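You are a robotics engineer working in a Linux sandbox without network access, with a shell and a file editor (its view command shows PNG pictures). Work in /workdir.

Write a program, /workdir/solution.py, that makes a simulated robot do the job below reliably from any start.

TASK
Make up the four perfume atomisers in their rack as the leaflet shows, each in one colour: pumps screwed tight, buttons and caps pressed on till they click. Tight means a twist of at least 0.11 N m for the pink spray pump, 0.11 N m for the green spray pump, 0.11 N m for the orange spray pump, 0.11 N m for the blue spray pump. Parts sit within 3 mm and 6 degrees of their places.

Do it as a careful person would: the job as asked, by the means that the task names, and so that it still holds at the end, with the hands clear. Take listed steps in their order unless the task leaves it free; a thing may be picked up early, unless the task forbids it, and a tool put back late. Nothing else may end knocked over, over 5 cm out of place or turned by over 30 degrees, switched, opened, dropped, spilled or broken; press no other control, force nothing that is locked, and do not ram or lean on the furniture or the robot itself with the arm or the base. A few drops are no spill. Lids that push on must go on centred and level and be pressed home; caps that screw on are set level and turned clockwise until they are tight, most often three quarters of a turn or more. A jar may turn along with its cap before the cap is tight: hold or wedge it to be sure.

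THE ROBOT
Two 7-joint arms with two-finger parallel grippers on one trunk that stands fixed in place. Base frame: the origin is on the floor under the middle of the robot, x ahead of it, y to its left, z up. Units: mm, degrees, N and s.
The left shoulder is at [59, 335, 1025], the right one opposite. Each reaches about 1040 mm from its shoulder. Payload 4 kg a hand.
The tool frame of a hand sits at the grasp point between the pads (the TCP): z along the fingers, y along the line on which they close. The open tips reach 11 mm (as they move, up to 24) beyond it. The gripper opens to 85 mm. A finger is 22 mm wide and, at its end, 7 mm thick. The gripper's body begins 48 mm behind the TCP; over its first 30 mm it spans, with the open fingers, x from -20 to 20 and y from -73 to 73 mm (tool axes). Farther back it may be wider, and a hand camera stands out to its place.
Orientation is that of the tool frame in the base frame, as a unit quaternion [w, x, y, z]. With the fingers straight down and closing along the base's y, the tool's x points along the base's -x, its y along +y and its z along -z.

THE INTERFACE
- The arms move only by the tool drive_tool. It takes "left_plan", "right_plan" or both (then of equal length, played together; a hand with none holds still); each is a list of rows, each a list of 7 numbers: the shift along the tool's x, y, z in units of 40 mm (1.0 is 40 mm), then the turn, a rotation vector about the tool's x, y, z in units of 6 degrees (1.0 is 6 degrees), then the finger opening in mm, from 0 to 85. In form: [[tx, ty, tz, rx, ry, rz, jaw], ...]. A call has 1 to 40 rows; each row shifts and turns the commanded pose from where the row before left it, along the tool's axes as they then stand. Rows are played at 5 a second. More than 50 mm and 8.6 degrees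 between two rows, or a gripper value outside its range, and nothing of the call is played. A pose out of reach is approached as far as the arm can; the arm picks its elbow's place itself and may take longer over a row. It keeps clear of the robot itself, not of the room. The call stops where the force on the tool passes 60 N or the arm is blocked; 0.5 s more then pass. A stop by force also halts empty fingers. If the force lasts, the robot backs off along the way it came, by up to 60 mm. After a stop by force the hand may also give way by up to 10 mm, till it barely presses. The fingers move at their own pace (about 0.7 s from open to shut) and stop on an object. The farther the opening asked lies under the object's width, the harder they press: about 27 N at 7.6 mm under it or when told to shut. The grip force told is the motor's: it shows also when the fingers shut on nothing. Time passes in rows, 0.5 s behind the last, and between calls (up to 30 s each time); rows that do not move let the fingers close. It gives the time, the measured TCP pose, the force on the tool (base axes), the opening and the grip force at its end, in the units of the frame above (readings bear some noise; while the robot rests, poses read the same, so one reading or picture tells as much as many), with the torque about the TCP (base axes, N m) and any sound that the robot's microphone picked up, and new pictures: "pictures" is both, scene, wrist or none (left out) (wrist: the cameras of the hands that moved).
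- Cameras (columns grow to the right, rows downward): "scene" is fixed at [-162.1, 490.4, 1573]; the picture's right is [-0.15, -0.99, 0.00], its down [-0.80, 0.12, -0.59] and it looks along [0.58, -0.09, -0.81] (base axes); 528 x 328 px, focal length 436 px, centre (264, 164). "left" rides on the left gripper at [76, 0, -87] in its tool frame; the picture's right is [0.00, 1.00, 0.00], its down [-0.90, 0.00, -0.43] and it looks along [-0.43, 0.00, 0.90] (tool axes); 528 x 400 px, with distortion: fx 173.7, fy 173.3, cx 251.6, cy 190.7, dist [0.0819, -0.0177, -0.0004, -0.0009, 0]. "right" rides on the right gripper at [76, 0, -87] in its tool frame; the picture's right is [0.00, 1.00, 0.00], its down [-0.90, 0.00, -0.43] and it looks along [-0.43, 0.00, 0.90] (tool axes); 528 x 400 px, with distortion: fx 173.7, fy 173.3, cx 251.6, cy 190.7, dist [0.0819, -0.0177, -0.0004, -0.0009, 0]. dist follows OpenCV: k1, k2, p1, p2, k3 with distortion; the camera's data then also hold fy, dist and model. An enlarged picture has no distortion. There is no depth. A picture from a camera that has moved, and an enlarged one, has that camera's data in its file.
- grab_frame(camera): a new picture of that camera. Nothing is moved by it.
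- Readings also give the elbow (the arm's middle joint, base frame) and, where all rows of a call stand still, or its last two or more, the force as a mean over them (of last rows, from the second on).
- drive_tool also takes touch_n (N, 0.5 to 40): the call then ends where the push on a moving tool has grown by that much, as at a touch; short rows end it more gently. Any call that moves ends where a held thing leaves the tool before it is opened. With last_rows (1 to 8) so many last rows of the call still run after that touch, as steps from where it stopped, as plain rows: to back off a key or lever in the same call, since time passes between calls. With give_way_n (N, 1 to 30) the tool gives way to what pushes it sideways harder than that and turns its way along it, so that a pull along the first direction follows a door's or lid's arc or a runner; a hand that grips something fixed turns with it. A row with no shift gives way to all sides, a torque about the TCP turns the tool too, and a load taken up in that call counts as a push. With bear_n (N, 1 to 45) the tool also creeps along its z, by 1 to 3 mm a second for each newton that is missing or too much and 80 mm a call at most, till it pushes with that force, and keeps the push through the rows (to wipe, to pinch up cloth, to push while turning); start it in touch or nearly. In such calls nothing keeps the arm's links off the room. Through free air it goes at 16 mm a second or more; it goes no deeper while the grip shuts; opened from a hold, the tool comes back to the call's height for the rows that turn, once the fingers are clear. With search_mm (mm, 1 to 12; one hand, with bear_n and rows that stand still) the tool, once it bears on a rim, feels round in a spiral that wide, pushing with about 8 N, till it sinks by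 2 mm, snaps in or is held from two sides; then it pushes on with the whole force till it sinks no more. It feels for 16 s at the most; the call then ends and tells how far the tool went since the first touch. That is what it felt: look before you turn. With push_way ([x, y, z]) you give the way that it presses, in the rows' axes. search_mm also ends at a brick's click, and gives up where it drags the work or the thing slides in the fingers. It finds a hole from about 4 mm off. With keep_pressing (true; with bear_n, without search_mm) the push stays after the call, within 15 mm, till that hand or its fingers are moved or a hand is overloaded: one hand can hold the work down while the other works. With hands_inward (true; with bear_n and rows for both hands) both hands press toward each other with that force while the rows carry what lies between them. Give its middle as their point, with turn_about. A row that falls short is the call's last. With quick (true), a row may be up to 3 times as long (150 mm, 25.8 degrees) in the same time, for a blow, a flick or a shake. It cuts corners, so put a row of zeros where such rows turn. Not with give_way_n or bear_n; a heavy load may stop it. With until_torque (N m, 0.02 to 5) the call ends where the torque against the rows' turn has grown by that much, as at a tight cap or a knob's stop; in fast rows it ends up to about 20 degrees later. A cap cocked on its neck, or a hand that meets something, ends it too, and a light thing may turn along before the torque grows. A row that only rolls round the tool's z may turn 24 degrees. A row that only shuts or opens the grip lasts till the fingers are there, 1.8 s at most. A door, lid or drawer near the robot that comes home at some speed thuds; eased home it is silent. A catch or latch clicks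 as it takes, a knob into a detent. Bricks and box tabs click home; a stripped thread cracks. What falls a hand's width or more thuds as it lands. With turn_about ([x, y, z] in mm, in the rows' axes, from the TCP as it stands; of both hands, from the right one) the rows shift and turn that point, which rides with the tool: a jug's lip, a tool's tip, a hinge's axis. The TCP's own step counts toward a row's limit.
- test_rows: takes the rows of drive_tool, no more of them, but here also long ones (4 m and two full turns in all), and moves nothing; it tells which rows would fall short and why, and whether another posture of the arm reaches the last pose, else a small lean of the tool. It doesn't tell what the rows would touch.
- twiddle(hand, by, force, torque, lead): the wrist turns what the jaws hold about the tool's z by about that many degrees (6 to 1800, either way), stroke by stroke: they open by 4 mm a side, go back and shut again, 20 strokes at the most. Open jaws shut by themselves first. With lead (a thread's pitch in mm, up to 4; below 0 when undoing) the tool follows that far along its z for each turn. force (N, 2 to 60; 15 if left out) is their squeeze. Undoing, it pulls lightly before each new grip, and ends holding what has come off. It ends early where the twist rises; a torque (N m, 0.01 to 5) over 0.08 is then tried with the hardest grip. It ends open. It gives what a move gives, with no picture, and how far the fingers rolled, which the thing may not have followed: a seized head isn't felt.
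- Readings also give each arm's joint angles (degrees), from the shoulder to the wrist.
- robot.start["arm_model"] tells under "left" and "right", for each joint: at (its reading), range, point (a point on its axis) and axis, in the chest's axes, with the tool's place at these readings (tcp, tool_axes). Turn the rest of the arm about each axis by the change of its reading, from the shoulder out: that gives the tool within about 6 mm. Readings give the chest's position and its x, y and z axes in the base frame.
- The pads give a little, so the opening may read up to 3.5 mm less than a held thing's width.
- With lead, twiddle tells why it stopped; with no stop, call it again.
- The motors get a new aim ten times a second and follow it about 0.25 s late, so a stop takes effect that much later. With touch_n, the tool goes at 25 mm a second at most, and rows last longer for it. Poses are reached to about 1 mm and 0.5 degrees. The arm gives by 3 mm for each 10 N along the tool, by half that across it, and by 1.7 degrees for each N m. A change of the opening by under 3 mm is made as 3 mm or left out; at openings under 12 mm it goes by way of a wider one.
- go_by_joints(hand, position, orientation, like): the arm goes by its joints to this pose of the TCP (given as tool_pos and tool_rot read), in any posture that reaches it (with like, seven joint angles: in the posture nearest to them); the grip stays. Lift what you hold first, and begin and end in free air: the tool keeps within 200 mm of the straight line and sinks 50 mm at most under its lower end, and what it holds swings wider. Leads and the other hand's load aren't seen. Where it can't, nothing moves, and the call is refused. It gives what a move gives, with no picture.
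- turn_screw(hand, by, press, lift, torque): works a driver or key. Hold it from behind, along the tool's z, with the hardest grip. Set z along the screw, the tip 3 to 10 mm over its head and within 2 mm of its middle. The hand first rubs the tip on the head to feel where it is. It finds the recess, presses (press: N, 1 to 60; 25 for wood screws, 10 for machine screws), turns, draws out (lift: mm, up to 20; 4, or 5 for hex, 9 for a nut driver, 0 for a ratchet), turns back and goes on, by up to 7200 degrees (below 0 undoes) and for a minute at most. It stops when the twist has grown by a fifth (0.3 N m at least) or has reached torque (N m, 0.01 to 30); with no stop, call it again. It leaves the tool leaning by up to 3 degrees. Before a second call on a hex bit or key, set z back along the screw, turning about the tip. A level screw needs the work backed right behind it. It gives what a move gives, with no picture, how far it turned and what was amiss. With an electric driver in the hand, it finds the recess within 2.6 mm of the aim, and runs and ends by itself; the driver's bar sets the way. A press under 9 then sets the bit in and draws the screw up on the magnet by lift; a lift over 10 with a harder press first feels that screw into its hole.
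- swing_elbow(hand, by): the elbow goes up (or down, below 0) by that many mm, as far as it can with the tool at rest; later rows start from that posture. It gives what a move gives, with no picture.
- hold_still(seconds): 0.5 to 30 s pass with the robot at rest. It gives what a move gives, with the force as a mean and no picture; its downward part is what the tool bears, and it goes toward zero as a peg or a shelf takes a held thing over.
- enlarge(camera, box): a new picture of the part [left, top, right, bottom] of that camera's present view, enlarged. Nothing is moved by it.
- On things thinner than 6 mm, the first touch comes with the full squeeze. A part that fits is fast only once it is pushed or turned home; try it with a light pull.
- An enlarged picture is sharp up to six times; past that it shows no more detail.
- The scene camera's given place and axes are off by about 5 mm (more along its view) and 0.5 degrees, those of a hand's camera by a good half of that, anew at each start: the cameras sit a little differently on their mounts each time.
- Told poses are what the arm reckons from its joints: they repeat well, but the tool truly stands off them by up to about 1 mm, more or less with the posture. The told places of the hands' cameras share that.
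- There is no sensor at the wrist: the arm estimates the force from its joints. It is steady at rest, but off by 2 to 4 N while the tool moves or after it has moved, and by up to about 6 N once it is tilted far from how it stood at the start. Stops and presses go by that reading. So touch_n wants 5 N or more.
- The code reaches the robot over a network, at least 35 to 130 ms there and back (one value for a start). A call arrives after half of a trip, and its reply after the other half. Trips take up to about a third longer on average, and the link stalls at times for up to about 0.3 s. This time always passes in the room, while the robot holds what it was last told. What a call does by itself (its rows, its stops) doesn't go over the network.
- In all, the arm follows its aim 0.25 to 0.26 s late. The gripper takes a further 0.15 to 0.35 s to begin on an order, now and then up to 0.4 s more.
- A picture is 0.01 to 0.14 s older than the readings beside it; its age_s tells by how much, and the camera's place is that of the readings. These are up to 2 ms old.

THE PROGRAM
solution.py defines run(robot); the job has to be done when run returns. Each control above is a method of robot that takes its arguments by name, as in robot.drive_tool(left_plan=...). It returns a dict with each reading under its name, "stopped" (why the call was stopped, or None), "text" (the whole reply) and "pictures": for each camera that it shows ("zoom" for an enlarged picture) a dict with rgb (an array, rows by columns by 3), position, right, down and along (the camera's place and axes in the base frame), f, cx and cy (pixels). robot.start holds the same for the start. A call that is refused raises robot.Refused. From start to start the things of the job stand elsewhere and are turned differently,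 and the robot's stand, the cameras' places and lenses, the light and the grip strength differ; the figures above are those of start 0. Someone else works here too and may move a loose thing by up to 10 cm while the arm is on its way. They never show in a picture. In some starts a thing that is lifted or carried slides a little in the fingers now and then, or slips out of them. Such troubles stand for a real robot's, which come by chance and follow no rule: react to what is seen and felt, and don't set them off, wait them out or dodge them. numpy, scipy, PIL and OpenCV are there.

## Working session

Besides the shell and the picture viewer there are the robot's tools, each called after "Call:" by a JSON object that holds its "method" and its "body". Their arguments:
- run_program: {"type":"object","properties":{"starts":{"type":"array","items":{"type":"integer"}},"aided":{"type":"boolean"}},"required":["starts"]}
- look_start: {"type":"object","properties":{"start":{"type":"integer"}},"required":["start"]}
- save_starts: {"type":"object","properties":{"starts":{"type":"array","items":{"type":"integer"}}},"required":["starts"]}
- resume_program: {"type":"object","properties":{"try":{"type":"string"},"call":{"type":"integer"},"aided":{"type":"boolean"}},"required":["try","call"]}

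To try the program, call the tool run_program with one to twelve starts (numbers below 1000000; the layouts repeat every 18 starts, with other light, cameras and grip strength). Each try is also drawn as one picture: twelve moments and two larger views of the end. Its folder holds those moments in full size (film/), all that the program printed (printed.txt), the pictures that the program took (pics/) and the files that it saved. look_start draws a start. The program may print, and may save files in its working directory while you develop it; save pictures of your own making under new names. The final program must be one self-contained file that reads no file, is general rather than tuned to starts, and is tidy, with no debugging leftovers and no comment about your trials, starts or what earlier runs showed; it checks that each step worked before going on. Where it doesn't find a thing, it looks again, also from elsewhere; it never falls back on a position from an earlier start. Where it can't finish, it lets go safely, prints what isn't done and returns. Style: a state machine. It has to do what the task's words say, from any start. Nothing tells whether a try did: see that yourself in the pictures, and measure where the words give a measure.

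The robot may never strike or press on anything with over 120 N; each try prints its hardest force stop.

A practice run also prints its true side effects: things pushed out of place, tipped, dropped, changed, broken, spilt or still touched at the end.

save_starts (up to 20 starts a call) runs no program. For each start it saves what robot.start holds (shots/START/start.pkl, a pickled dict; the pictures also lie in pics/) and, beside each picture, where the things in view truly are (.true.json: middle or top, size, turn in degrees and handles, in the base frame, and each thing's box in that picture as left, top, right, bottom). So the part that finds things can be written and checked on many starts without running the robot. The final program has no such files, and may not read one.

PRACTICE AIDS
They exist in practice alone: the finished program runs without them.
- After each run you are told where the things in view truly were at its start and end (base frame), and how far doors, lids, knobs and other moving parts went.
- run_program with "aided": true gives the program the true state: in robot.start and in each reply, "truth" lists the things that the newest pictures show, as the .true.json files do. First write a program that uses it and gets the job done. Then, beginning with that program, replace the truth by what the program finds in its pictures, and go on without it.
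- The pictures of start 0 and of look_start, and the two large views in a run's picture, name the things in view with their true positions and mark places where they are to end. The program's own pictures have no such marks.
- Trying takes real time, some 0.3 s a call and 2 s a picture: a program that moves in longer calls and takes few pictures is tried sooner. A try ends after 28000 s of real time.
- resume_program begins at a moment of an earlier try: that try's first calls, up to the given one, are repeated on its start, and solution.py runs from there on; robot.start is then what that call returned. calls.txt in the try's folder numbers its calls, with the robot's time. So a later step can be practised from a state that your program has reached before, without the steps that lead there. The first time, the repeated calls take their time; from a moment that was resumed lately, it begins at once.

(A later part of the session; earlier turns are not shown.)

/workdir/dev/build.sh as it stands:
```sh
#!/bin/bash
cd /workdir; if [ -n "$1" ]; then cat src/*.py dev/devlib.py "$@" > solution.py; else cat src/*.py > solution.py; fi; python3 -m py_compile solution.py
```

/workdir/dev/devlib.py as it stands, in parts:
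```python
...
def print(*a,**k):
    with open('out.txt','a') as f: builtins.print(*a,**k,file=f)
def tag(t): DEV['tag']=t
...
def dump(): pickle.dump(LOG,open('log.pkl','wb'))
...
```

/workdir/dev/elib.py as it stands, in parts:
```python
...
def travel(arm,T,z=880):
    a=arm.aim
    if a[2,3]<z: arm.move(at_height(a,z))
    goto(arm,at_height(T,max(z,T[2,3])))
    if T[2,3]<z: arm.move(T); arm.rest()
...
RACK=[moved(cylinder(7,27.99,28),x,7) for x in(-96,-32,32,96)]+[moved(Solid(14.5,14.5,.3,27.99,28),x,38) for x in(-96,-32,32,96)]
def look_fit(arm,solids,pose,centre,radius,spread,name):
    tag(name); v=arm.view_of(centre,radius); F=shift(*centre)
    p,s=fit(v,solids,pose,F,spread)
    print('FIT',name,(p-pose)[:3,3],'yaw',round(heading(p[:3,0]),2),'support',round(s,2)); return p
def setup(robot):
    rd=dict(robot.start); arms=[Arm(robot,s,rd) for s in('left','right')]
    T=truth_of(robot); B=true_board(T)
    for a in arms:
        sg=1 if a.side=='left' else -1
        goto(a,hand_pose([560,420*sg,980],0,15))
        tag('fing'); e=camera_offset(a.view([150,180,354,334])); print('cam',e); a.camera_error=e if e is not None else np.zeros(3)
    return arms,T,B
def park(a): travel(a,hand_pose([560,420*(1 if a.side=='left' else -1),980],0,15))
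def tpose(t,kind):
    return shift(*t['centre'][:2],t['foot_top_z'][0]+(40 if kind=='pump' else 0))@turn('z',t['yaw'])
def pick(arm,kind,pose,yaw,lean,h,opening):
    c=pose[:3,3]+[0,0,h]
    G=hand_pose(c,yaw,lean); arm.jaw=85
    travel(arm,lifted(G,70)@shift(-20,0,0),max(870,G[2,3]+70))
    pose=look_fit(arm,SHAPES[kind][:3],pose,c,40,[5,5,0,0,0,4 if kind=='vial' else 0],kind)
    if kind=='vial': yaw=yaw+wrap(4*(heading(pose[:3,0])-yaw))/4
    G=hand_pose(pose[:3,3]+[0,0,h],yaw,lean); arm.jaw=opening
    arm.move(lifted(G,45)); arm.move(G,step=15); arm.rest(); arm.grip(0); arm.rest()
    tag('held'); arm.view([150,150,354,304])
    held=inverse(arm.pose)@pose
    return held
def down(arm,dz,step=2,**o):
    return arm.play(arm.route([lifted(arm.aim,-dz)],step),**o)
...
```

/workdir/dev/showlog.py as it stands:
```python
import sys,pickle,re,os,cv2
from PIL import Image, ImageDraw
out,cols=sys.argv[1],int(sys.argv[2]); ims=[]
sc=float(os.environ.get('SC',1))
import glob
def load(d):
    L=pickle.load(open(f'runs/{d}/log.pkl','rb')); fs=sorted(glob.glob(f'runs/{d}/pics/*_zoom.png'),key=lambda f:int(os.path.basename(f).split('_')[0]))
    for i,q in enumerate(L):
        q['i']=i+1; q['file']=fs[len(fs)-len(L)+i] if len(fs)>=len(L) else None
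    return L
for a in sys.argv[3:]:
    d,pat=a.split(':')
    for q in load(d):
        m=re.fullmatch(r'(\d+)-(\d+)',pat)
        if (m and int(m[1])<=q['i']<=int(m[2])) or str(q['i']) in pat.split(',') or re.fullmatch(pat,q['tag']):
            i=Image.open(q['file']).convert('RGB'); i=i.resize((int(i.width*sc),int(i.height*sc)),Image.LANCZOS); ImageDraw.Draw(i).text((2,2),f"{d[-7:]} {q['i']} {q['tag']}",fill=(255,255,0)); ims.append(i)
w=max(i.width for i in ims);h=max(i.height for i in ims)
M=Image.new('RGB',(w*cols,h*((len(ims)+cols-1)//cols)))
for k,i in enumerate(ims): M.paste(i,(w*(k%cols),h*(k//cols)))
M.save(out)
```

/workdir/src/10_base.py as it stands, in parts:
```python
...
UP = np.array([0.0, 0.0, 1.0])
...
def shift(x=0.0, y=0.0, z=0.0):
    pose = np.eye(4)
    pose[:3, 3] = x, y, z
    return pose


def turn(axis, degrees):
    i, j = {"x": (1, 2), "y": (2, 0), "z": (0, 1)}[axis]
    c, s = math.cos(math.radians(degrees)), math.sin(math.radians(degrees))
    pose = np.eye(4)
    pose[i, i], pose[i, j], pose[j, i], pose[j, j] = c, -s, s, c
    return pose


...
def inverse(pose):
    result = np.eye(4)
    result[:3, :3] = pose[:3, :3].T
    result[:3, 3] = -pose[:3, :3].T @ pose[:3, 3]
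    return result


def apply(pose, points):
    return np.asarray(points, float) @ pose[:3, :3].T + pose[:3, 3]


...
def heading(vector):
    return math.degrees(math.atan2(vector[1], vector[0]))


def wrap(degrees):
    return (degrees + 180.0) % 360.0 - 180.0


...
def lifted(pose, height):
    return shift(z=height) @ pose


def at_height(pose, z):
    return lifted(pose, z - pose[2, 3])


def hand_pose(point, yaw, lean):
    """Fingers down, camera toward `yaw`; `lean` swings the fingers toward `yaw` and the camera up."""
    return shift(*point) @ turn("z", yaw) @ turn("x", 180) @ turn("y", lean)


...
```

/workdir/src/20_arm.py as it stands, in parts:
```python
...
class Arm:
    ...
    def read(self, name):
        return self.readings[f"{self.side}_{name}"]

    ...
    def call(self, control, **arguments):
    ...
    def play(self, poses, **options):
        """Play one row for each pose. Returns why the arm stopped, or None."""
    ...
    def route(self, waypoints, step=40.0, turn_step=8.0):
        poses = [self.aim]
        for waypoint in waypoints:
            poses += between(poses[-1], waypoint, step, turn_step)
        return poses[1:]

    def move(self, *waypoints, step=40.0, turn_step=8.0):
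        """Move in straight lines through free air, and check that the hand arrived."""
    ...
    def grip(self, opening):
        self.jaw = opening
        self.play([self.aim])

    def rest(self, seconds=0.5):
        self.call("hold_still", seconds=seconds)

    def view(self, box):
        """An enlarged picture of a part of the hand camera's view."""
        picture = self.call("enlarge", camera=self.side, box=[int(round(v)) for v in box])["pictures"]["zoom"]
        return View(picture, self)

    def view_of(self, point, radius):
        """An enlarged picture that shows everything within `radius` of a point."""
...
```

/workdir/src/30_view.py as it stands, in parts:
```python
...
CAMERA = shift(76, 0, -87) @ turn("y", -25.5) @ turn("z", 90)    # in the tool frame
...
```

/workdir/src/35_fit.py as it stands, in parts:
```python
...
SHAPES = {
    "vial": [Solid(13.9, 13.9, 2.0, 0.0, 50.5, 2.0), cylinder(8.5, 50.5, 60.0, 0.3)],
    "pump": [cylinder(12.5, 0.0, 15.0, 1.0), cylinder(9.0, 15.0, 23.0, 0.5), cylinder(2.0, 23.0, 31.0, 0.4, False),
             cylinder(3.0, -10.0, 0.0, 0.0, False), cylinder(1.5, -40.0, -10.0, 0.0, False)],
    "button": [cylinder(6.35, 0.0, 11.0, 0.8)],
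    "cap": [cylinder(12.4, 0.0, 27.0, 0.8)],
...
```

Call:
{"method": "run_program", "body": {"starts": [2,15], "aided": true}}

```text
start 2: the program ran to its end; ended at 128 s after 94 calls; force stops 0; side effects: none; picture: runs/009_start2/film.png
truly, at the start (base frame, mm): pink perfume vial middle [681.0, 224.0, 788.0], turned 176.0 degrees; green perfume vial middle [627.0, 84.0, 788.0], turned -96.0 degrees; orange perfume vial middle [576.0, 209.0, 788.0], turned 141.0 degrees; blue perfume vial middle [758.0, 164.0, 788.0], turned 170.0 degrees; pink spray pump middle [706.0, -283.0, 798.0], turned -90.0 degrees; pink spray button middle [550.0, 2.0, 763.0], turned -145.0 degrees; pink atomiser cap middle [548.0, -210.0, 771.0], turned 46.0 degrees; green spray pump middle [706.0, -393.0, 798.0], turned -90.0 degrees; green spray button middle [747.0, 218.0, 763.0], turned -179.0 degrees; green atomiser cap middle [609.0, -300.0, 771.0], turned -47.0 degrees; orange spray pump middle [706.0, -228.0, 798.0], turned -90.0 degrees; orange spray button middle [586.0, 122.0, 763.0], turned -112.0 degrees; orange atomiser cap middle [538.0, -306.0, 771.0], turned -17.0 degrees; blue spray pump middle [706.0, -338.0, 798.0], turned -90.0 degrees; blue spray button middle [617.0, -44.0, 763.0], turned -106.0 degrees; blue atomiser cap middle [798.0, -293.0, 771.0], turned 168.0 degrees
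truly, at the end (base frame, mm): pink perfume vial middle [681.0, 224.0, 788.0], turned 176.0 degrees; green perfume vial middle [723.0, -17.0, 798.0], turned -89.0 degrees; orange perfume vial middle [576.0, 209.0, 788.0], turned 141.0 degrees; blue perfume vial middle [758.0, 164.0, 788.0], turned 169.0 degrees; pink spray pump middle [706.0, -283.0, 798.0], turned -90.0 degrees; pink spray button middle [550.0, 2.0, 763.0], turned -145.0 degrees; pink atomiser cap middle [548.0, -210.0, 771.0], turned 46.0 degrees; green spray pump middle [706.0, -393.0, 798.0], turned -90.0 degrees; green spray button middle [747.0, 218.0, 763.0], turned -179.0 degrees; green atomiser cap middle [609.0, -300.0, 771.0], turned -47.0 degrees; orange spray pump middle [706.0, -228.0, 798.0], turned -90.0 degrees; orange spray button middle [586.0, 122.0, 763.0], turned -112.0 degrees; orange atomiser cap middle [538.0, -306.0, 771.0], turned -17.0 degrees; blue spray pump middle [706.0, -338.0, 798.0], turned -90.0 degrees; blue spray button middle [617.0, -44.0, 763.0], turned -106.0 degrees; blue atomiser cap middle [798.0, -293.0, 771.0], turned 168.0 degrees

start 15: the program ran to its end; ended at 122 s after 94 calls; force stops 0; side effects: none; picture: runs/009_start15/film.png
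truly, at the start (base frame, mm): pink perfume vial middle [614.0, -1.0, 788.0], turned -109.0 degrees; green perfume vial middle [588.0, 291.0, 788.0], turned -139.0 degrees; orange perfume vial middle [643.0, -84.0, 788.0], turned -97.0 degrees; blue perfume vial middle [755.0, 245.0, 788.0], turned 121.0 degrees; pink spray pump middle [706.0, -233.0, 798.0], turned -90.0 degrees; pink spray button middle [668.0, 240.0, 763.0], turned -90.0 degrees; pink atomiser cap middle [784.0, -328.0, 771.0], turned 112.0 degrees; green spray pump middle [706.0, -343.0, 798.0], turned -90.0 degrees; green spray button middle [569.0, 223.0, 763.0], turned 80.0 degrees; green atomiser cap middle [569.0, -80.0, 771.0], turned 160.0 degrees; orange spray pump middle [706.0, -178.0, 798.0], turned -90.0 degrees; orange spray button middle [606.0, 353.0, 763.0], turned -24.0 degrees; orange atomiser cap middle [610.0, -413.0, 753.0], turned 139.0 degrees; blue spray pump middle [706.0, -288.0, 798.0], turned -90.0 degrees; blue spray button middle [607.0, 227.0, 763.0], turned 17.0 degrees; blue atomiser cap middle [630.0, -245.0, 771.0], turned 122.0 degrees
truly, at the end (base frame, mm): pink perfume vial middle [614.0, -1.0, 788.0], turned -109.0 degrees; green perfume vial middle [588.0, 291.0, 788.0], turned -138.0 degrees; orange perfume vial middle [723.0, -31.0, 798.0], turned -90.0 degrees; blue perfume vial middle [755.0, 245.0, 788.0], turned 121.0 degrees; pink spray pump middle [706.0, -233.0, 798.0], turned -90.0 degrees; pink spray button middle [668.0, 240.0, 763.0], turned -90.0 degrees; pink atomiser cap middle [784.0, -328.0, 771.0], turned 112.0 degrees; green spray pump middle [706.0, -343.0, 798.0], turned -90.0 degrees; green spray button middle [569.0,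 223.0, 763.0], turned 80.0 degrees; green atomiser cap middle [569.0, -80.0, 771.0], turned 160.0 degrees; orange spray pump middle [706.0, -178.0, 798.0], turned -90.0 degrees; orange spray button middle [606.0, 353.0, 763.0], turned -24.0 degrees; orange atomiser cap middle [610.0, -413.0, 753.0], turned 139.0 degrees; blue spray pump middle [706.0, -288.0, 798.0], turned -90.0 degrees; blue spray button middle [607.0, 227.0, 763.0], turned 17.0 degrees; blue atomiser cap middle [630.0, -245.0, 771.0], turned 123.0 degrees
```

```bash
cd /workdir && grep -E "^(FIT|RES|off|cam|SEARCH|DEPTH|like|TRY)" runs/009_start2/out.txt | grep -v TRY| cut -c1-220; tail -12 runs/009_start2/out.txt | cut -c1-420; echo; grep -E "^(FIT|RES|cam|SEARCH|DEPTH|like)" runs/009_start15/out.txt | cut -c1-200;  grep search runs/009_start15/out.txt | cut -c1-500; python3 dev/showlog.py dev/a.png 3 '009_start2:3-11'
```

```text
like [-12.1   20.57   0.    95.87  -4.13  48.95  14.41]
cam None
like [-12.1   20.58  -0.    95.86  -4.13  48.96  14.41]
cam [ 1.39  0.3  -1.31]
FIT rack [ 1.57 -0.24  2.82] yaw -89.76 support 0.93
FIT rack [-0.06 -0.01 -0.  ] yaw -89.78 support 0.85
FIT vial [1.19 0.06 0.  ] yaw -96.45 support 0.78
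off [0.24 0.66 3.88]
RES 0 0 stopped in row 12 (left hand): the force on the tool changed by as much as was asked; the commanded pose now lies on the row's line, as far along as the tool got [ 0.34  0.46 -3.62] [-1.4  0.4  1.5]
off [ 1.34 -0.64  4.38]
RES 1 0 stopped in row 12 (left hand): the force on the tool changed by as much as was asked; the commanded pose now lies on the row's line, as far along as the tool got [ 1.64 -0.84 -2.52] [0.7 0.9 1.6]
off [-1.26 -0.24  3.88]
RES -1 0 None [-0.46  0.16 -7.42] [ 1.  -0.3  0.9]
off [ 2.44 -0.54  4.28]
RES 2 0 stopped in row 12 (left hand): the force on the tool changed by as much as was asked; the commanded pose now lies on the row's line, as far along as the tool got [ 2.94 -0.44 -2.42] [ 0.4 -1.1  2.7]
off [-1.76  0.56  3.28]
RES -2 0 stopped in row 12 (left hand): the force on the tool changed by as much as was asked; the commanded pose now lies on the row's line, as far along as the tool got [-2.26  0.16 -2.52] [-0.7  1.9  1.5]
off [-0.16  1.26  3.58]
RES 0 1 None [ 0.24  0.96 -7.72] [-0.1 -0.7  1.3]
off [ 0.74 -0.74  4.48]
RES 0 -1 stopped in row 12 (left hand): the force on the tool changed by as much as was asked; the commanded pose now lies on the row's line, as far along as the tool got [ 0.74 -0.54 -3.22] [ 0.1 -1.   0.7]
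off [-0.16  1.86  3.38]
RES 0 2 stopped in row 12 (left hand): the force on the tool changed by as much as was asked; the commanded pose now lies on the row's line, as far along as the tool got [ 0.24  1.46 -3.92] [ 1.8  0.9 -0.5]
off [-0.26 -1.44  5.68]
RES 0 -2 stopped in row 12 (left hand): the force on the tool changed by as much as was asked; the commanded pose now lies on the row's line, as far along as the tool got [ 0.84 -1.74 -2.52] [-0.4 -0.5  2.7]
off [ 2.74 -0.34  3.78]
RES 3 0 stopped in row 11 (left hand): the force on the tool changed by as much as was asked; the commanded pose now lies on the row's line, as far along as the tool got [ 3.14 -0.14 -2.72] [0.6 0.2 3.1]
off [-0.26  2.56  4.48]
RES 0 3 stopped in row 12 (left hand): the force on the tool changed by as much as was asked; the commanded pose now lies on the row's line, as far along as the tool got [-0.36  2.76 -2.52] [0.6 0.7 1. ]
SEARCH [ -1.16   2.06 -20.72]
DEPTH [ -1.16   2.06 -20.72]
  #85 drive l n1 t=115.6 p [728.2 -16.2 844.6] e [ 0.74  0.46 -0.82] F [-0.2  0.1  0.4] T [-0.1   0.03 -0.01] g 28.0 32.6 q [ 35  60   8  50   4  54 -34]  
  #86 hold_ l n0 t=116.6 p [728.  -16.2 845. ] e [ 0.54  0.46 -0.42] F [-0.3 -0.1  0.3] T [-0.09  0.01 -0.04] g 28.0 33.3 q [ 35  60   8  50   4  54 -34] {'seconds': 0.5} 
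  #87 drive l n5 t=121.9 p [724.2 -16.6 823.7] e [ -3.26   0.06 -21.72] F [1.1 0.  1.1] T [-0.11  0.17  0.13] g 28.0 33.3 q [ 35  60   8  52   4  51 -34] {'bear_n': 8, 'search_mm': 4, 'push_way': [-0.3451541209249754, -0.0007600150437692502, 0.9385457128907685]} ['the left tool went since the first touch: [-3.7, 0.0, -17.9]', 'stopped in row 5 (left hand): it sank and bears again, or is held from two sides; the comma
  #88 hold_ l n0 t=123.0 p [724.3 -16.6 823.7] e [0.1 0.  0. ] F [0.9 0.3 1. ] T [-0.11  0.19  0.13] g 28.0 32.2 q [ 35  60   8  52   4  51 -34] {'seconds': 0.5} 
SEARCH [ -1.16   2.06 -20.72]
  #89 drive l n13 t=124.4 p [724.3 -16.6 823.7] e [ 0.1  0.  25. ] F [1.3 0.4 0.9] T [-0.1   0.16  0.12] g 28.0 32.8 q [ 35  60   8  52   4  51 -34] {'touch_n': 6} ["stopped in row 4 (left hand): the force on the tool changed by as much as was asked; the commanded pose now lies on the row's line, as far along as the tool got"]
  #90 hold_ l n0 t=125.5 p [724.3 -16.6 823.7] e [0. 0. 0.] F [1.3 0.3 0.8] T [-0.09  0.14  0.12] g 28.0 32.7 q [ 35  60   8  52   4  51 -34] {'seconds': 0.5} 
DEPTH [ -1.16   2.06 -20.72]
  #91 pic9 in
  #92 drive l n1 t=126.7 p [724.3 -16.6 823.7] e [0. 0. 0.] F [1.5 0.4 0.5] T [-0.12  0.18  0.12] g 45.1 0.1 q [ 35  60   8  52   4  51 -34]  
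  #93 drive l n2 t=127.7 p [723.8 -16.6 884.1] e [-0.5  0.   0.4] F [ 1.  0. -2.] T [-0.2  -0.09 -0.15] g 45.1 0.0 q [ 35  57   8  48   4  58 -33]  
  #94 pic10 after

like [-12.08  20.58   0.    95.81  -4.12  49.01  14.39]
cam [-1.43 -0.28  1.96]
cam [ 0.27 -2.4  -4.15]
FIT rack [0.06 0.14 0.18] yaw -89.99 support 0.95
FIT rack [-0.07 -0.02 -0.  ] yaw -90.02 support 0.79
FIT vial [0.14 0.34 0.  ] yaw -97.23 support 0.87
RES 0 0 None [-0.   -0.37 -7.78] [-1.  -1.4 -2.8]
RES 1 0 stopped in row 10 (left hand): the force on the tool changed by as much as was asked; the commanded pose now lies on the row's line, as far along as the tool got [ 0.8  -0.47 -1.28] [-3.1 -0.2
RES -1 0 None [-0.4   0.23 -6.78] [-2.8 -1.8 -1.1]
RES 2 0 stopped in row 11 (left hand): the force on the tool changed by as much as was asked; the commanded pose now lies on the row's line, as far along as the tool got [ 3.2  -0.17  0.02] [-1.6 -1.8
RES -2 0 stopped in row 10 (left hand): the force on the tool changed by as much as was asked; the commanded pose now lies on the row's line, as far along as the tool got [-2.2   0.13 -0.08] [-1.6 -2.
RES 0 1 None [ 0.1   0.93 -7.48] [-1.6 -4.6  1.1]
RES 0 -1 stopped in row 11 (left hand): the force on the tool changed by as much as was asked; the commanded pose now lies on the row's line, as far along as the tool got [ 0.3  -1.27 -0.08] [-1.9 -3.
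RES 0 2 None [-0.4   1.53 -7.68] [-1.2 -0.9 -1.4]
RES 0 -2 stopped in row 10 (left hand): the force on the tool changed by as much as was asked; the commanded pose now lies on the row's line, as far along as the tool got [ 0.5  -1.87 -0.18] [-1.  -1.
RES 3 0 stopped in row 11 (left hand): the force on the tool changed by as much as was asked; the commanded pose now lies on the row's line, as far along as the tool got [ 3.2  -0.07  0.02] [-1.4 -2.5
RES 0 3 None [-0.3   2.43 -7.58] [-1.3 -4.  -0.6]
SEARCH [ -1.3    1.73 -18.08]
DEPTH [ -1.3    1.73 -18.08]
  #87 drive l n5 t=116.4 p [722.8 -30.7 823.1] e [ -3.3   -0.27 -19.08] F [-1.9 -2.  -0.4] T [ 0.25 -0.34  0.05] g 27.9 45.0 q [ 35  61   7  50   5  52 -36] {'bear_n': 8, 'search_mm': 4, 'push_way': [-0.339687160169468, -0.0022642904682348354, 0.9405357548783978]} ['the left tool went since the first touch: [-3.4, 0.0, -18.0]', 'stopped in row 5 (left hand): it sank and bears again, or is held from two sides; the commanded pose is now the measured one']
```

View /workdir/dev/a.png

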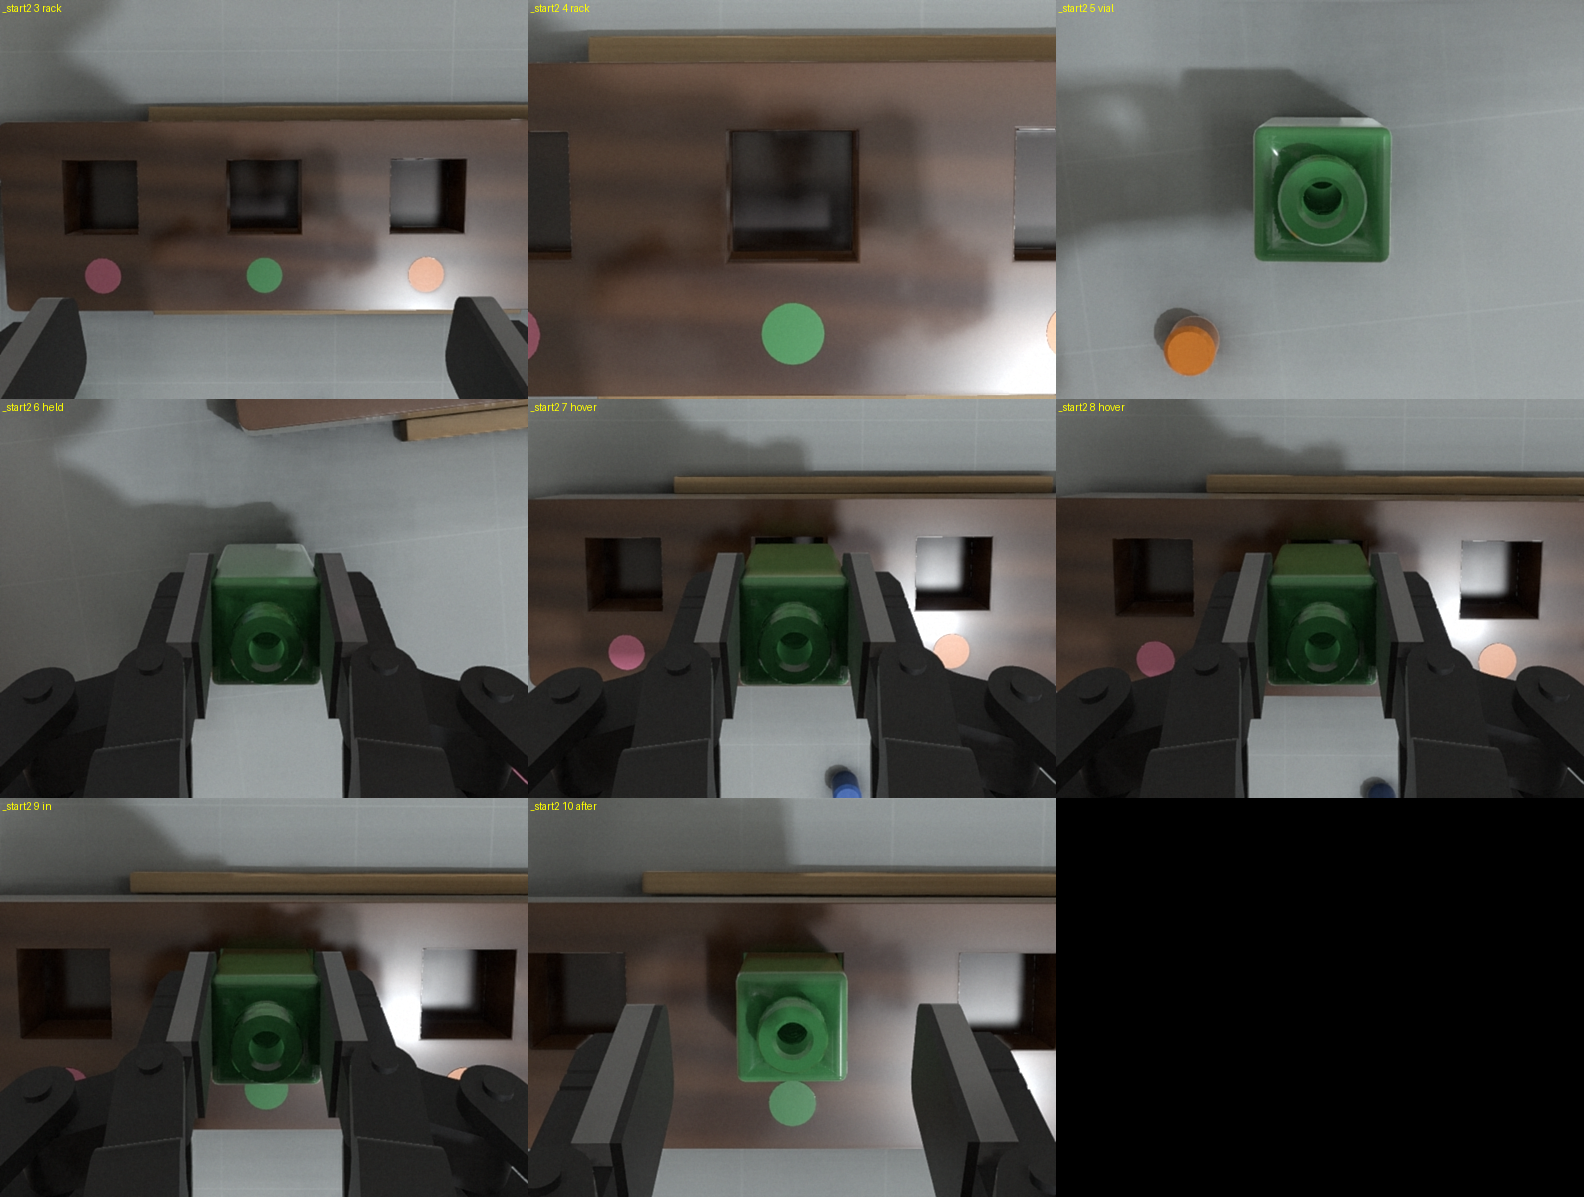

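```bash
cd /workdir && python3 - <<'E'
s=open('dev/elib.py').read()
a=s.index('def pick(');b=s.index('def down(')
s=s[:a]+'''def gpose(c,yaw,lean,reach=16): return hand_pose(c,yaw,lean)@shift(0,0,-reach)
def above(T,c,h):
    e=apply(T@CAMERA,[0,0,0]); return shift(*(c+[0,0,h]-e))@T
def pick(arm,kind,pose,yaw,lean,h,opening):
    c=pose[:3,3]+[0,0,h]
    G=gpose(c,yaw,lean); arm.jaw=85
    V=above(G,c,190)
    travel(arm,V,max(900,V[2,3]))
    pose=look_fit(arm,SHAPES[kind][:3],pose,c,40,[5,5,0,0,0,4 if kind=='vial' else 0],kind)
    if kind=='vial': yaw=yaw+wrap(4*(heading(pose[:3,0])-yaw))/4
    G=gpose(pose[:3,3]+[0,0,h],yaw,lean); arm.jaw=opening
    arm.move(lifted(G,45)); arm.move(G,step=15); arm.rest(); arm.grip(0); arm.rest()
    tag('held'); arm.view([150,150,354,304])
    held=inverse(arm.pose)@pose
    return held
def way(arm): return (arm.aim[:3,:3].T@-UP).tolist()
def vial_in(arm,T,B,col):
    cols=['pink','green','orange','blue']; px=-96+64*cols.index(col)
    P=apply(B,[px,38,28]); G=hand_pose(P+[0,0,35],0,20)
    travel(arm,above(G,P,190),900)
    B2=look_fit(arm,RACK,B,P,80,[5,5,2,0,0,1],'rack')
    t=T[col+' perfume vial']
    held=pick(arm,'vial',tpose(t,'vial'),t['yaw']+90,20,39,50)
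    H=B2@shift(px,38,28)@inverse(held)
    travel(arm,lifted(H,2),880)
    arm.play([arm.aim]*5,bear_n=8,search_mm=4,push_way=way(arm)); arm.aim=arm.pose; arm.rest(); print('SEARCH',(arm.pose-H)[:3,3])
    arm.grip(45); arm.move(lifted(arm.aim,60)); return B@shift(px,38,10)
def neck(arm,V,yaw,lean):
    c=V[:3,3]+[0,0,60]; arm.jaw=85
    travel(arm,above(gpose(c,yaw,lean),c,180),900)
    return look_fit(arm,SHAPES['vial'],V,c,35,[5,5,0,0,0,2],'neck')
'''+s[b:]
open('dev/elib.py','w').write(s)
E
cat > dev/e2.py <<'E'
def about(P,deg,dz=0): return shift(*P)@turn('z',deg)@shift(*-P)@shift(z=dz)
def run(robot):
    try:
        (L,R),T,B=setup(robot)
        cols=['pink','green','orange','blue']
        col=min(cols,key=lambda c:abs(wrap(T[c+' perfume vial']['yaw']+90))); print(col)
        V=vial_in(L,T,B,col); park(L)
        lean=0 if col=='blue' else 15; yaw=20 if col!='blue' else 0
        V=neck(R,V,yaw,lean)
        held=pick(R,'pump',tpose(T[col+' spray pump'],'pump'),0,lean,10.5,45)
        R.move(lifted(R.aim,20),step=5); R.move(lifted(R.aim,50))
        H=V@shift(z=60)@turn('z',yaw)@inverse(held)
        travel(R,lifted(H,48),900); tag('hover'); R.view([150,150,354,304])
        R.play(R.route([lifted(H,2)],4),touch_n=6); R.rest(); print('DOWN',(R.pose-H)[:3,3]);tag('hover'); R.view([150,150,354,304])
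        down(R,15,1,touch_n=6); R.rest(); print('TOUCH',(R.pose-H)[:3,3]);tag('on'); R.view([150,150,354,304])
        P=(R.aim@held)[:3,3]
        if lean==0:
            for k in range(3):
                R.call('twiddle',hand='right',by=720,force=15,torque=0.15,lead=2); R.aim=R.pose; print('TW',(R.pose-H)[:3,3]); tag('tw'); R.view([150,150,354,304])
        else:
            A=R.aim; mode=abs(V[1,3]+18)<10
            for k in range(14):
                R.aim=R.aim; R.grip(34); S=about(P,40)@at_height(A,R.pose[2,3]); 
                R.play([about(P,a)@at_height(A,R.pose[2,3]) for a in np.arange(0 if k==0 else -40,40.1,8)]); R.rest(); R.grip(0); R.rest(); S=R.aim
                if mode:
                    for a in range(0,80,16):
                        s=R.play([about(P,-a-d,-(a+d)/360*2)@S for d in (4,8,12,16)]); R.rest(); print('STEP',k,a+16,(R.pose-H)[:3,3],'T',R.read('ft_torque'),'F',R.force,R.sounds)
                else:
                    s=R.play([about(P,-d,-d/360*2)@S for d in np.arange(4,80.1,4)],until_torque=0.12); R.rest(); print('STROKE',k,s,round(wrap(heading(R.pose[:3,1])-heading(S[:3,1])),1),(R.pose-H)[:3,3],'T',R.read('ft_torque'),'F',R.force,R.sounds)
                tag('st'); R.view([150,150,354,304])
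                if R.sounds: break
        R.grip(45); R.move(lifted(R.aim,50)); tag('after'); R.view_of(P,50)
    except Exception: builtins.print(traceback.format_exc())
    dump()
E
dev/build.sh dev/elib.py dev/e2.py
```

```text
(no output)
```

Call:
{"method": "run_program", "body": {"starts": [2,11,16], "aided": true}}

```text
start 2: the program ran to its end; ended at 383 s after 292 calls; force stops 0; side effects: none; picture: runs/010_start2/film.png
truly, at the start (base frame, mm): pink perfume vial middle [681.0, 224.0, 788.0], turned 176.0 degrees; green perfume vial middle [627.0, 84.0, 788.0], turned -96.0 degrees; orange perfume vial middle [576.0, 209.0, 788.0], turned 141.0 degrees; blue perfume vial middle [758.0, 164.0, 788.0], turned 170.0 degrees; pink spray pump middle [706.0, -283.0, 798.0], turned -90.0 degrees; pink spray button middle [550.0, 2.0, 763.0], turned -145.0 degrees; pink atomiser cap middle [548.0, -210.0, 771.0], turned 46.0 degrees; green spray pump middle [706.0, -393.0, 798.0], turned -90.0 degrees; green spray button middle [747.0, 218.0, 763.0], turned -179.0 degrees; green atomiser cap middle [609.0, -300.0, 771.0], turned -47.0 degrees; orange spray pump middle [706.0, -228.0, 798.0], turned -90.0 degrees; orange spray button middle [586.0, 122.0, 763.0], turned -112.0 degrees; orange atomiser cap middle [538.0, -306.0, 771.0], turned -17.0 degrees; blue spray pump middle [706.0, -338.0, 798.0], turned -90.0 degrees; blue spray button middle [617.0, -44.0, 763.0], turned -106.0 degrees; blue atomiser cap middle [798.0, -293.0, 771.0], turned 168.0 degrees
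truly, at the end (base frame, mm): pink perfume vial middle [681.0, 224.0, 788.0], turned 176.0 degrees; green perfume vial middle [725.0, -17.0, 798.0], turned -92.0 degrees; orange perfume vial middle [576.0, 209.0, 788.0], turned 141.0 degrees; blue perfume vial middle [758.0, 164.0, 788.0], turned 169.0 degrees; pink spray pump middle [706.0, -283.0, 798.0], turned -90.0 degrees; pink spray button middle [550.0, 2.0, 763.0], turned -145.0 degrees; pink atomiser cap middle [548.0, -210.0, 771.0], turned 46.0 degrees; green spray pump middle [725.0, -17.0, 816.0], turned 61.0 degrees; green spray button middle [747.0, 218.0, 763.0], turned -179.0 degrees; green atomiser cap middle [609.0, -300.0, 771.0], turned -47.0 degrees; orange spray pump middle [706.0, -228.0, 798.0], turned -90.0 degrees; orange spray button middle [586.0, 122.0, 763.0], turned -112.0 degrees; orange atomiser cap middle [538.0, -306.0, 771.0], turned -17.0 degrees; blue spray pump middle [706.0, -338.0, 798.0], turned -90.0 degrees; blue spray button middle [617.0, -44.0, 763.0], turned -106.0 degrees; blue atomiser cap middle [798.0, -293.0, 771.0], turned 168.0 degrees

start 11: the program ran to its end; ended at 39 s after 25 calls; force stops 0; side effects: at blue vial is still touched; picture: runs/010_start11/film.png
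truly, at the start (base frame, mm): pink perfume vial middle [577.0, 77.0, 788.0], turned -169.0 degrees; green perfume vial middle [749.0, 168.0, 788.0], turned -179.0 degrees; orange perfume vial middle [642.0, 383.0, 754.0], turned 68.0 degrees; blue perfume vial middle [582.0, 133.0, 788.0], turned -74.0 degrees; pink spray pump middle [706.0, -283.0, 798.0], turned -90.0 degrees; pink atomiser cap middle [617.0, -14.0, 771.0], turned 108.0 degrees; green spray pump middle [706.0, -393.0, 798.0], turned -90.0 degrees; green atomiser cap middle [624.0, -75.0, 771.0], turned 165.0 degrees; orange spray pump middle [706.0, -228.0, 798.0], turned -90.0 degrees; orange spray button middle [602.0, 194.0, 763.0], turned 150.0 degrees; orange atomiser cap middle [588.0, -403.0, 771.0], turned 93.0 degrees; blue spray pump middle [706.0, -338.0, 798.0], turned -90.0 degrees; blue spray button middle [760.0, 240.0, 763.0], turned -73.0 degrees; blue atomiser cap middle [562.0, -155.0, 771.0], turned 42.0 degrees
truly, at the end (base frame, mm): pink perfume vial middle [577.0, 77.0, 788.0], turned -169.0 degrees; green perfume vial middle [749.0, 168.0, 788.0], turned -179.0 degrees; orange perfume vial middle [642.0, 383.0, 754.0], turned 68.0 degrees; blue perfume vial middle [581.0, 135.0, 852.0], turned -73.0 degrees; pink spray pump middle [706.0, -283.0, 798.0], turned -90.0 degrees; pink spray button middle [781.0, -73.0, 763.0], turned 88.0 degrees; pink atomiser cap middle [617.0, -14.0, 771.0], turned 108.0 degrees; green spray pump middle [706.0, -393.0, 798.0], turned -90.0 degrees; green spray button middle [785.0, -117.0, 763.0], turned 30.0 degrees; green atomiser cap middle [624.0, -75.0, 771.0], turned 165.0 degrees; orange spray pump middle [706.0, -228.0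, 798.0], turned -90.0 degrees; orange spray button middle [602.0, 194.0, 763.0], turned 150.0 degrees; orange atomiser cap middle [588.0, -403.0, 771.0], turned 93.0 degrees; blue spray pump middle [706.0, -338.0, 798.0], turned -90.0 degrees; blue atomiser cap middle [562.0, -155.0, 771.0], turned 42.0 degrees; atomiser rack middle [716.0, -50.0, 772.0], turned -90.0 degrees
Traceback (most recent call last):
  File "solution.py", line 660, in run
    V=vial_in(L,T,B,col); park(L)
  File "solution.py", line 643, in vial_in
    travel(arm,lifted(H,2),880)
    ~~~~~~^^^^^^^^^^^^^^^^^^^^^
  File "solution.py", line 596, in travel
    goto(arm,at_height(T,max(z,T[2,3])))
    ~~~~^^^^^^^^^^^^^^^^^^^^^^^^^^^^^^^^
  File "solution.py", line 587, in goto
    if not ps or arm.chain.slack(T)<10: raise Setback('unreachable')
                                        ^^^^^^^^^^^^^^^^^^^^^^^^^^^^
<run_path>.Setback: unreachable

start 16: the program ran to its end; ended at 125 s after 82 calls; force stops 0; side effects: none; picture: runs/010_start16/film.png
truly, at the start (base frame, mm): pink perfume vial middle [551.0, 192.0, 788.0], turned 101.0 degrees; green perfume vial middle [805.0, 57.0, 788.0], turned -92.0 degrees; orange perfume vial middle [754.0, 186.0, 788.0], turned -166.0 degrees; blue perfume vial middle [589.0, 120.0, 788.0], turned -129.0 degrees; pink spray pump middle [706.0, -333.0, 798.0], turned -90.0 degrees; pink spray button middle [559.0, 77.0, 763.0], turned 151.0 degrees; pink atomiser cap middle [637.0, -215.0, 771.0], turned 29.0 degrees; green spray pump middle [706.0, -443.0, 798.0], turned -90.0 degrees; green spray button middle [770.0, 146.0, 763.0], turned 141.0 degrees; green atomiser cap middle [641.0, 12.0, 771.0], turned 156.0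 degrees; orange spray pump middle [706.0, -278.0, 798.0], turned -90.0 degrees; orange spray button middle [624.0, -28.0, 763.0], turned 102.0 degrees; orange atomiser cap middle [550.0, -187.0, 771.0], turned 148.0 degrees; blue spray pump middle [706.0, -388.0, 798.0], turned -90.0 degrees; blue spray button middle [576.0, 242.0, 763.0], turned 177.0 degrees; blue atomiser cap middle [588.0, -142.0, 771.0], turned 13.0 degrees
truly, at the end (base frame, mm): pink perfume vial middle [551.0, 192.0, 788.0], turned 101.0 degrees; green perfume vial middle [724.0, -69.0, 798.0], turned -90.0 degrees; orange perfume vial middle [754.0, 186.0, 788.0], turned -166.0 degrees; blue perfume vial middle [589.0, 120.0, 788.0], turned -129.0 degrees; pink spray pump middle [706.0, -333.0, 798.0], turned -90.0 degrees; pink spray button middle [559.0, 77.0, 763.0], turned 151.0 degrees; pink atomiser cap middle [637.0, -215.0, 771.0], turned 29.0 degrees; green spray pump middle [724.0, -69.0, 819.0], turned -163.0 degrees; green spray button middle [770.0, 146.0, 763.0], turned 141.0 degrees; green atomiser cap middle [641.0, 12.0, 771.0], turned 156.0 degrees; orange spray pump middle [706.0, -278.0, 798.0], turned -90.0 degrees; orange spray button middle [624.0, -28.0, 763.0], turned 102.0 degrees; orange atomiser cap middle [550.0, -187.0, 771.0], turned 148.0 degrees; blue spray pump middle [706.0, -388.0, 798.0], turned -90.0 degrees; blue spray button middle [576.0, 242.0, 763.0], turned 177.0 degrees; blue atomiser cap middle [588.0, -142.0, 771.0], turned 12.0 degrees
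Traceback (most recent call last):
  File "solution.py", line 227, in call
    reply = getattr(self.robot, control)(**arguments)
Refused: row 1 steps farther than a row can; nothing moved

The above exception was the direct cause of the following exception:

Traceback (most recent call last):
  File "solution.py", line 677, in run
    R.play([about(P,a)@at_height(A,R.pose[2,3]) for a in np.arange(0 if k==0 else -40,40.1,8)]); R.rest(); R.grip(0); R.rest(); S=R.aim
    ~~~~~~^^^^^^^^^^^^^^^^^^^^^^^^^^^^^^^^^^^^^^^^^^^^^^^^^^^^^^^^^^^^^^^^^^^^^^^^^^^^^^^^^^^^^
  File "solution.py", line 242, in play
    stopped = self.call("drive_tool", **{f"{self.side}_plan": rows}, **options)["stopped"]
              ~~~~~~~~~^^^^^^^^^^^^^^^^^^^^^^^^^^^^^^^^^^^^^^^^^^^^^^^^^^^^^^^^
  File "solution.py", line 559, in _devcall
    r=_call(self,control,**a); DEV['n']+=1
  File "solution.py", line 229, in call
    raise Setback(f"{control} was refused: {refusal}") from refusal
<run_path>.Setback: drive_tool was refused: row 1 steps farther than a row can; nothing moved
```

```bash
cd /workdir && grep -E "^(FIT|DOWN|TOUCH|STEP|SEARCH)" runs/010_start2/out.txt | cut -c1-150 | awk 'NR<14 || NR%3==0 || /sound|heard/'; grep -E "^(FIT|DOWN|TOUCH|STROKE|SEARCH)" runs/010_start16/out.txt | cut -c1-300; grep -ho "\['[^]]*\]" runs/010_start2/out.txt | cut -c1-150 | sort | uniq -c;  SC=0.6 python3 dev/showlog.py dev/a.png 5 '010_start2:6-15,after' '010_start2:6-14' '010_start2:after'  '010_start16:9-13'
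```

```text
FIT rack [1.83 0.04 2.96] yaw -89.8 support 0.92
FIT vial [1.53 0.11 0.  ] yaw -96.1 support 0.87
SEARCH [ -2.12  -1.96 -20.66]
FIT neck [0.16 1.24 0.  ] yaw -90.27 support 0.52
FIT pump [1.36 2.05 0.  ] yaw -90.0 support 0.69
DOWN [ 0.47 -0.4   1.9 ]
TOUCH [ 0.47 -0.4  -0.4 ]
STEP 0 16 [ 1.07 -1.5  -0.2 ] T [0.14, -0.23, -0.09] F [ 0.  -3.5  2.1] 
STEP 0 32 [ 0.27 -0.   -0.3 ] T [0.05, -0.29, -0.14] F [ 1.  -2.6  1.1] 
STEP 0 48 [-0.23  0.6  -0.4 ] T [0.08, -0.15, -0.19] F [ 0.6 -2.5  0.9] 
STEP 0 64 [-0.83  1.5  -0.1 ] T [0.21, 0.04, -0.02] F [ 1.4 -3.3  1.9] 
STEP 0 80 [ 0.17  2.5  -0.2 ] T [0.17, -0.17, -0.18] F [-0.3 -0.1  0.1] 
STEP 1 16 [ 1.57 -1.4   0.6 ] T [0.24, -0.26, -0.31] F [-0.4 -1.2  0.9] 
STEP 1 48 [-0.13  0.5   0.4 ] T [0.23, -0.49, -0.26] F [-2.4 -0.4  1.6] 
STEP 2 16 [ 1.27 -1.7   1.7 ] T [0.52, 0.01, -0.12] F [-1.4  0.   1.6] 
STEP 2 64 [0.07 1.1  1.3 ] T [0.05, -0.28, -0.1] F [-1.6 -1.   0.6] 
STEP 3 32 [ 0.97 -1.1   3.5 ] T [0.52, -0.42, -0.16] F [-1.9 -2.6  0.8] 
STEP 3 80 [0.57 2.6  3.4 ] T [0.32, -0.16, -0.27] F [-0.9 -2.   0.4] 
STEP 4 48 [1.57 0.5  9.5 ] T [0.1, -0.64, -0.13] F [-2.5  0.5  3.7] 
STEP 5 16 [ 2.57 -2.2  10.  ] T [-0.25, 0.21, -0.17] F [-0.1  0.5  1.6] 
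STEP 5 64 [1.07 1.2  9.9 ] T [0.15, -0.27, -0.07] F [-1.5 -1.1 -1. ] 
STEP 6 32 [ 2.17 -0.3  16.3 ] T [0.32, -0.1, -0.08] F [-0.8 -1.9  3.3] 
STEP 6 80 [ 1.97  3.2  16.  ] T [0.15, -0.18, -0.02] F [-1.9 -1.2  5.1] 
STEP 7 48 [ 1.87  0.8  18.1 ] T [0.05, 0.0, -0.14] F [-0.2  0.8  1.3] 
STEP 8 16 [ 3.27 -1.9  24.1 ] T [0.24, -0.05, -0.23] F [-0.9 -1.6  1.6] 
STEP 8 64 [ 1.97  2.1  23.9 ] T [0.11, -0.13, -0.07] F [-0.7 -0.7  0.3] 
STEP 9 32 [ 3.37 -0.6  30.2 ] T [0.28, 0.02, -0.17] F [ 1.  -0.8  0.8] 
STEP 9 80 [ 2.87  3.1  30.3 ] T [0.18, 0.04, -0.05] F [ 1.1 -0.8 -1.6] 
STEP 10 48 [ 2.77  1.2  37.4 ] T [0.07, -0.29, -0.23] F [-0.3 -0.1 -0.2] 
STEP 11 16 [ 4.97 -1.1  44.8 ] T [0.24, 0.11, -0.06] F [ 0.5 -1.4  0.8] 
STEP 11 64 [ 3.47  2.1  44.8 ] T [0.39, -0.02, -0.18] F [-0.5 -1.5 -0.1] 
STEP 12 32 [ 4.37 -0.5  53.1 ] T [0.2, 0.18, -0.22] F [ 0.1 -0.9  0.6] 
STEP 12 80 [ 3.97  3.2  53.1 ] T [0.33, -0.01, -0.05] F [ 0.1 -1.7  0.8] 
STEP 13 48 [ 3.57  1.   62.1 ] T [0.04, -0.31, -0.23] F [-1.5  0.   0.2] 
FIT rack [ 0.74 -0.88  1.95] yaw -90.08 support 0.85
FIT vial [ 0.69 -0.9   0.  ] yaw -91.66 support 0.98
SEARCH [ -1.2    0.1  -20.25]
FIT neck [-0.72 -3.52  0.  ] yaw -89.18 support 0.98
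FIT pump [-0.94 -2.16 -0.  ] yaw -90.0 support 0.99
DOWN [-0.1  -0.07  1.3 ]
TOUCH [ 0.1   0.23 -0.5 ]
STROKE 0 None -80.1 [-0.3   3.93 -0.9 ] T [0.03, -0.05, -0.23] F [ 0.3  3.3 -0.9] 
STROKE 1 stopped in row 5 (right hand): the torque grew by the amount asked; the commanded pose is now the measured one -12.7 [ 0.5  -3.07 -0.  ] T [-0.07, 0.09, -0.2] F [ 1.4  0.3 -0.7] 
      1 ['the left tool went since the first touch: [-2.4, -1.6, 0.1]
```

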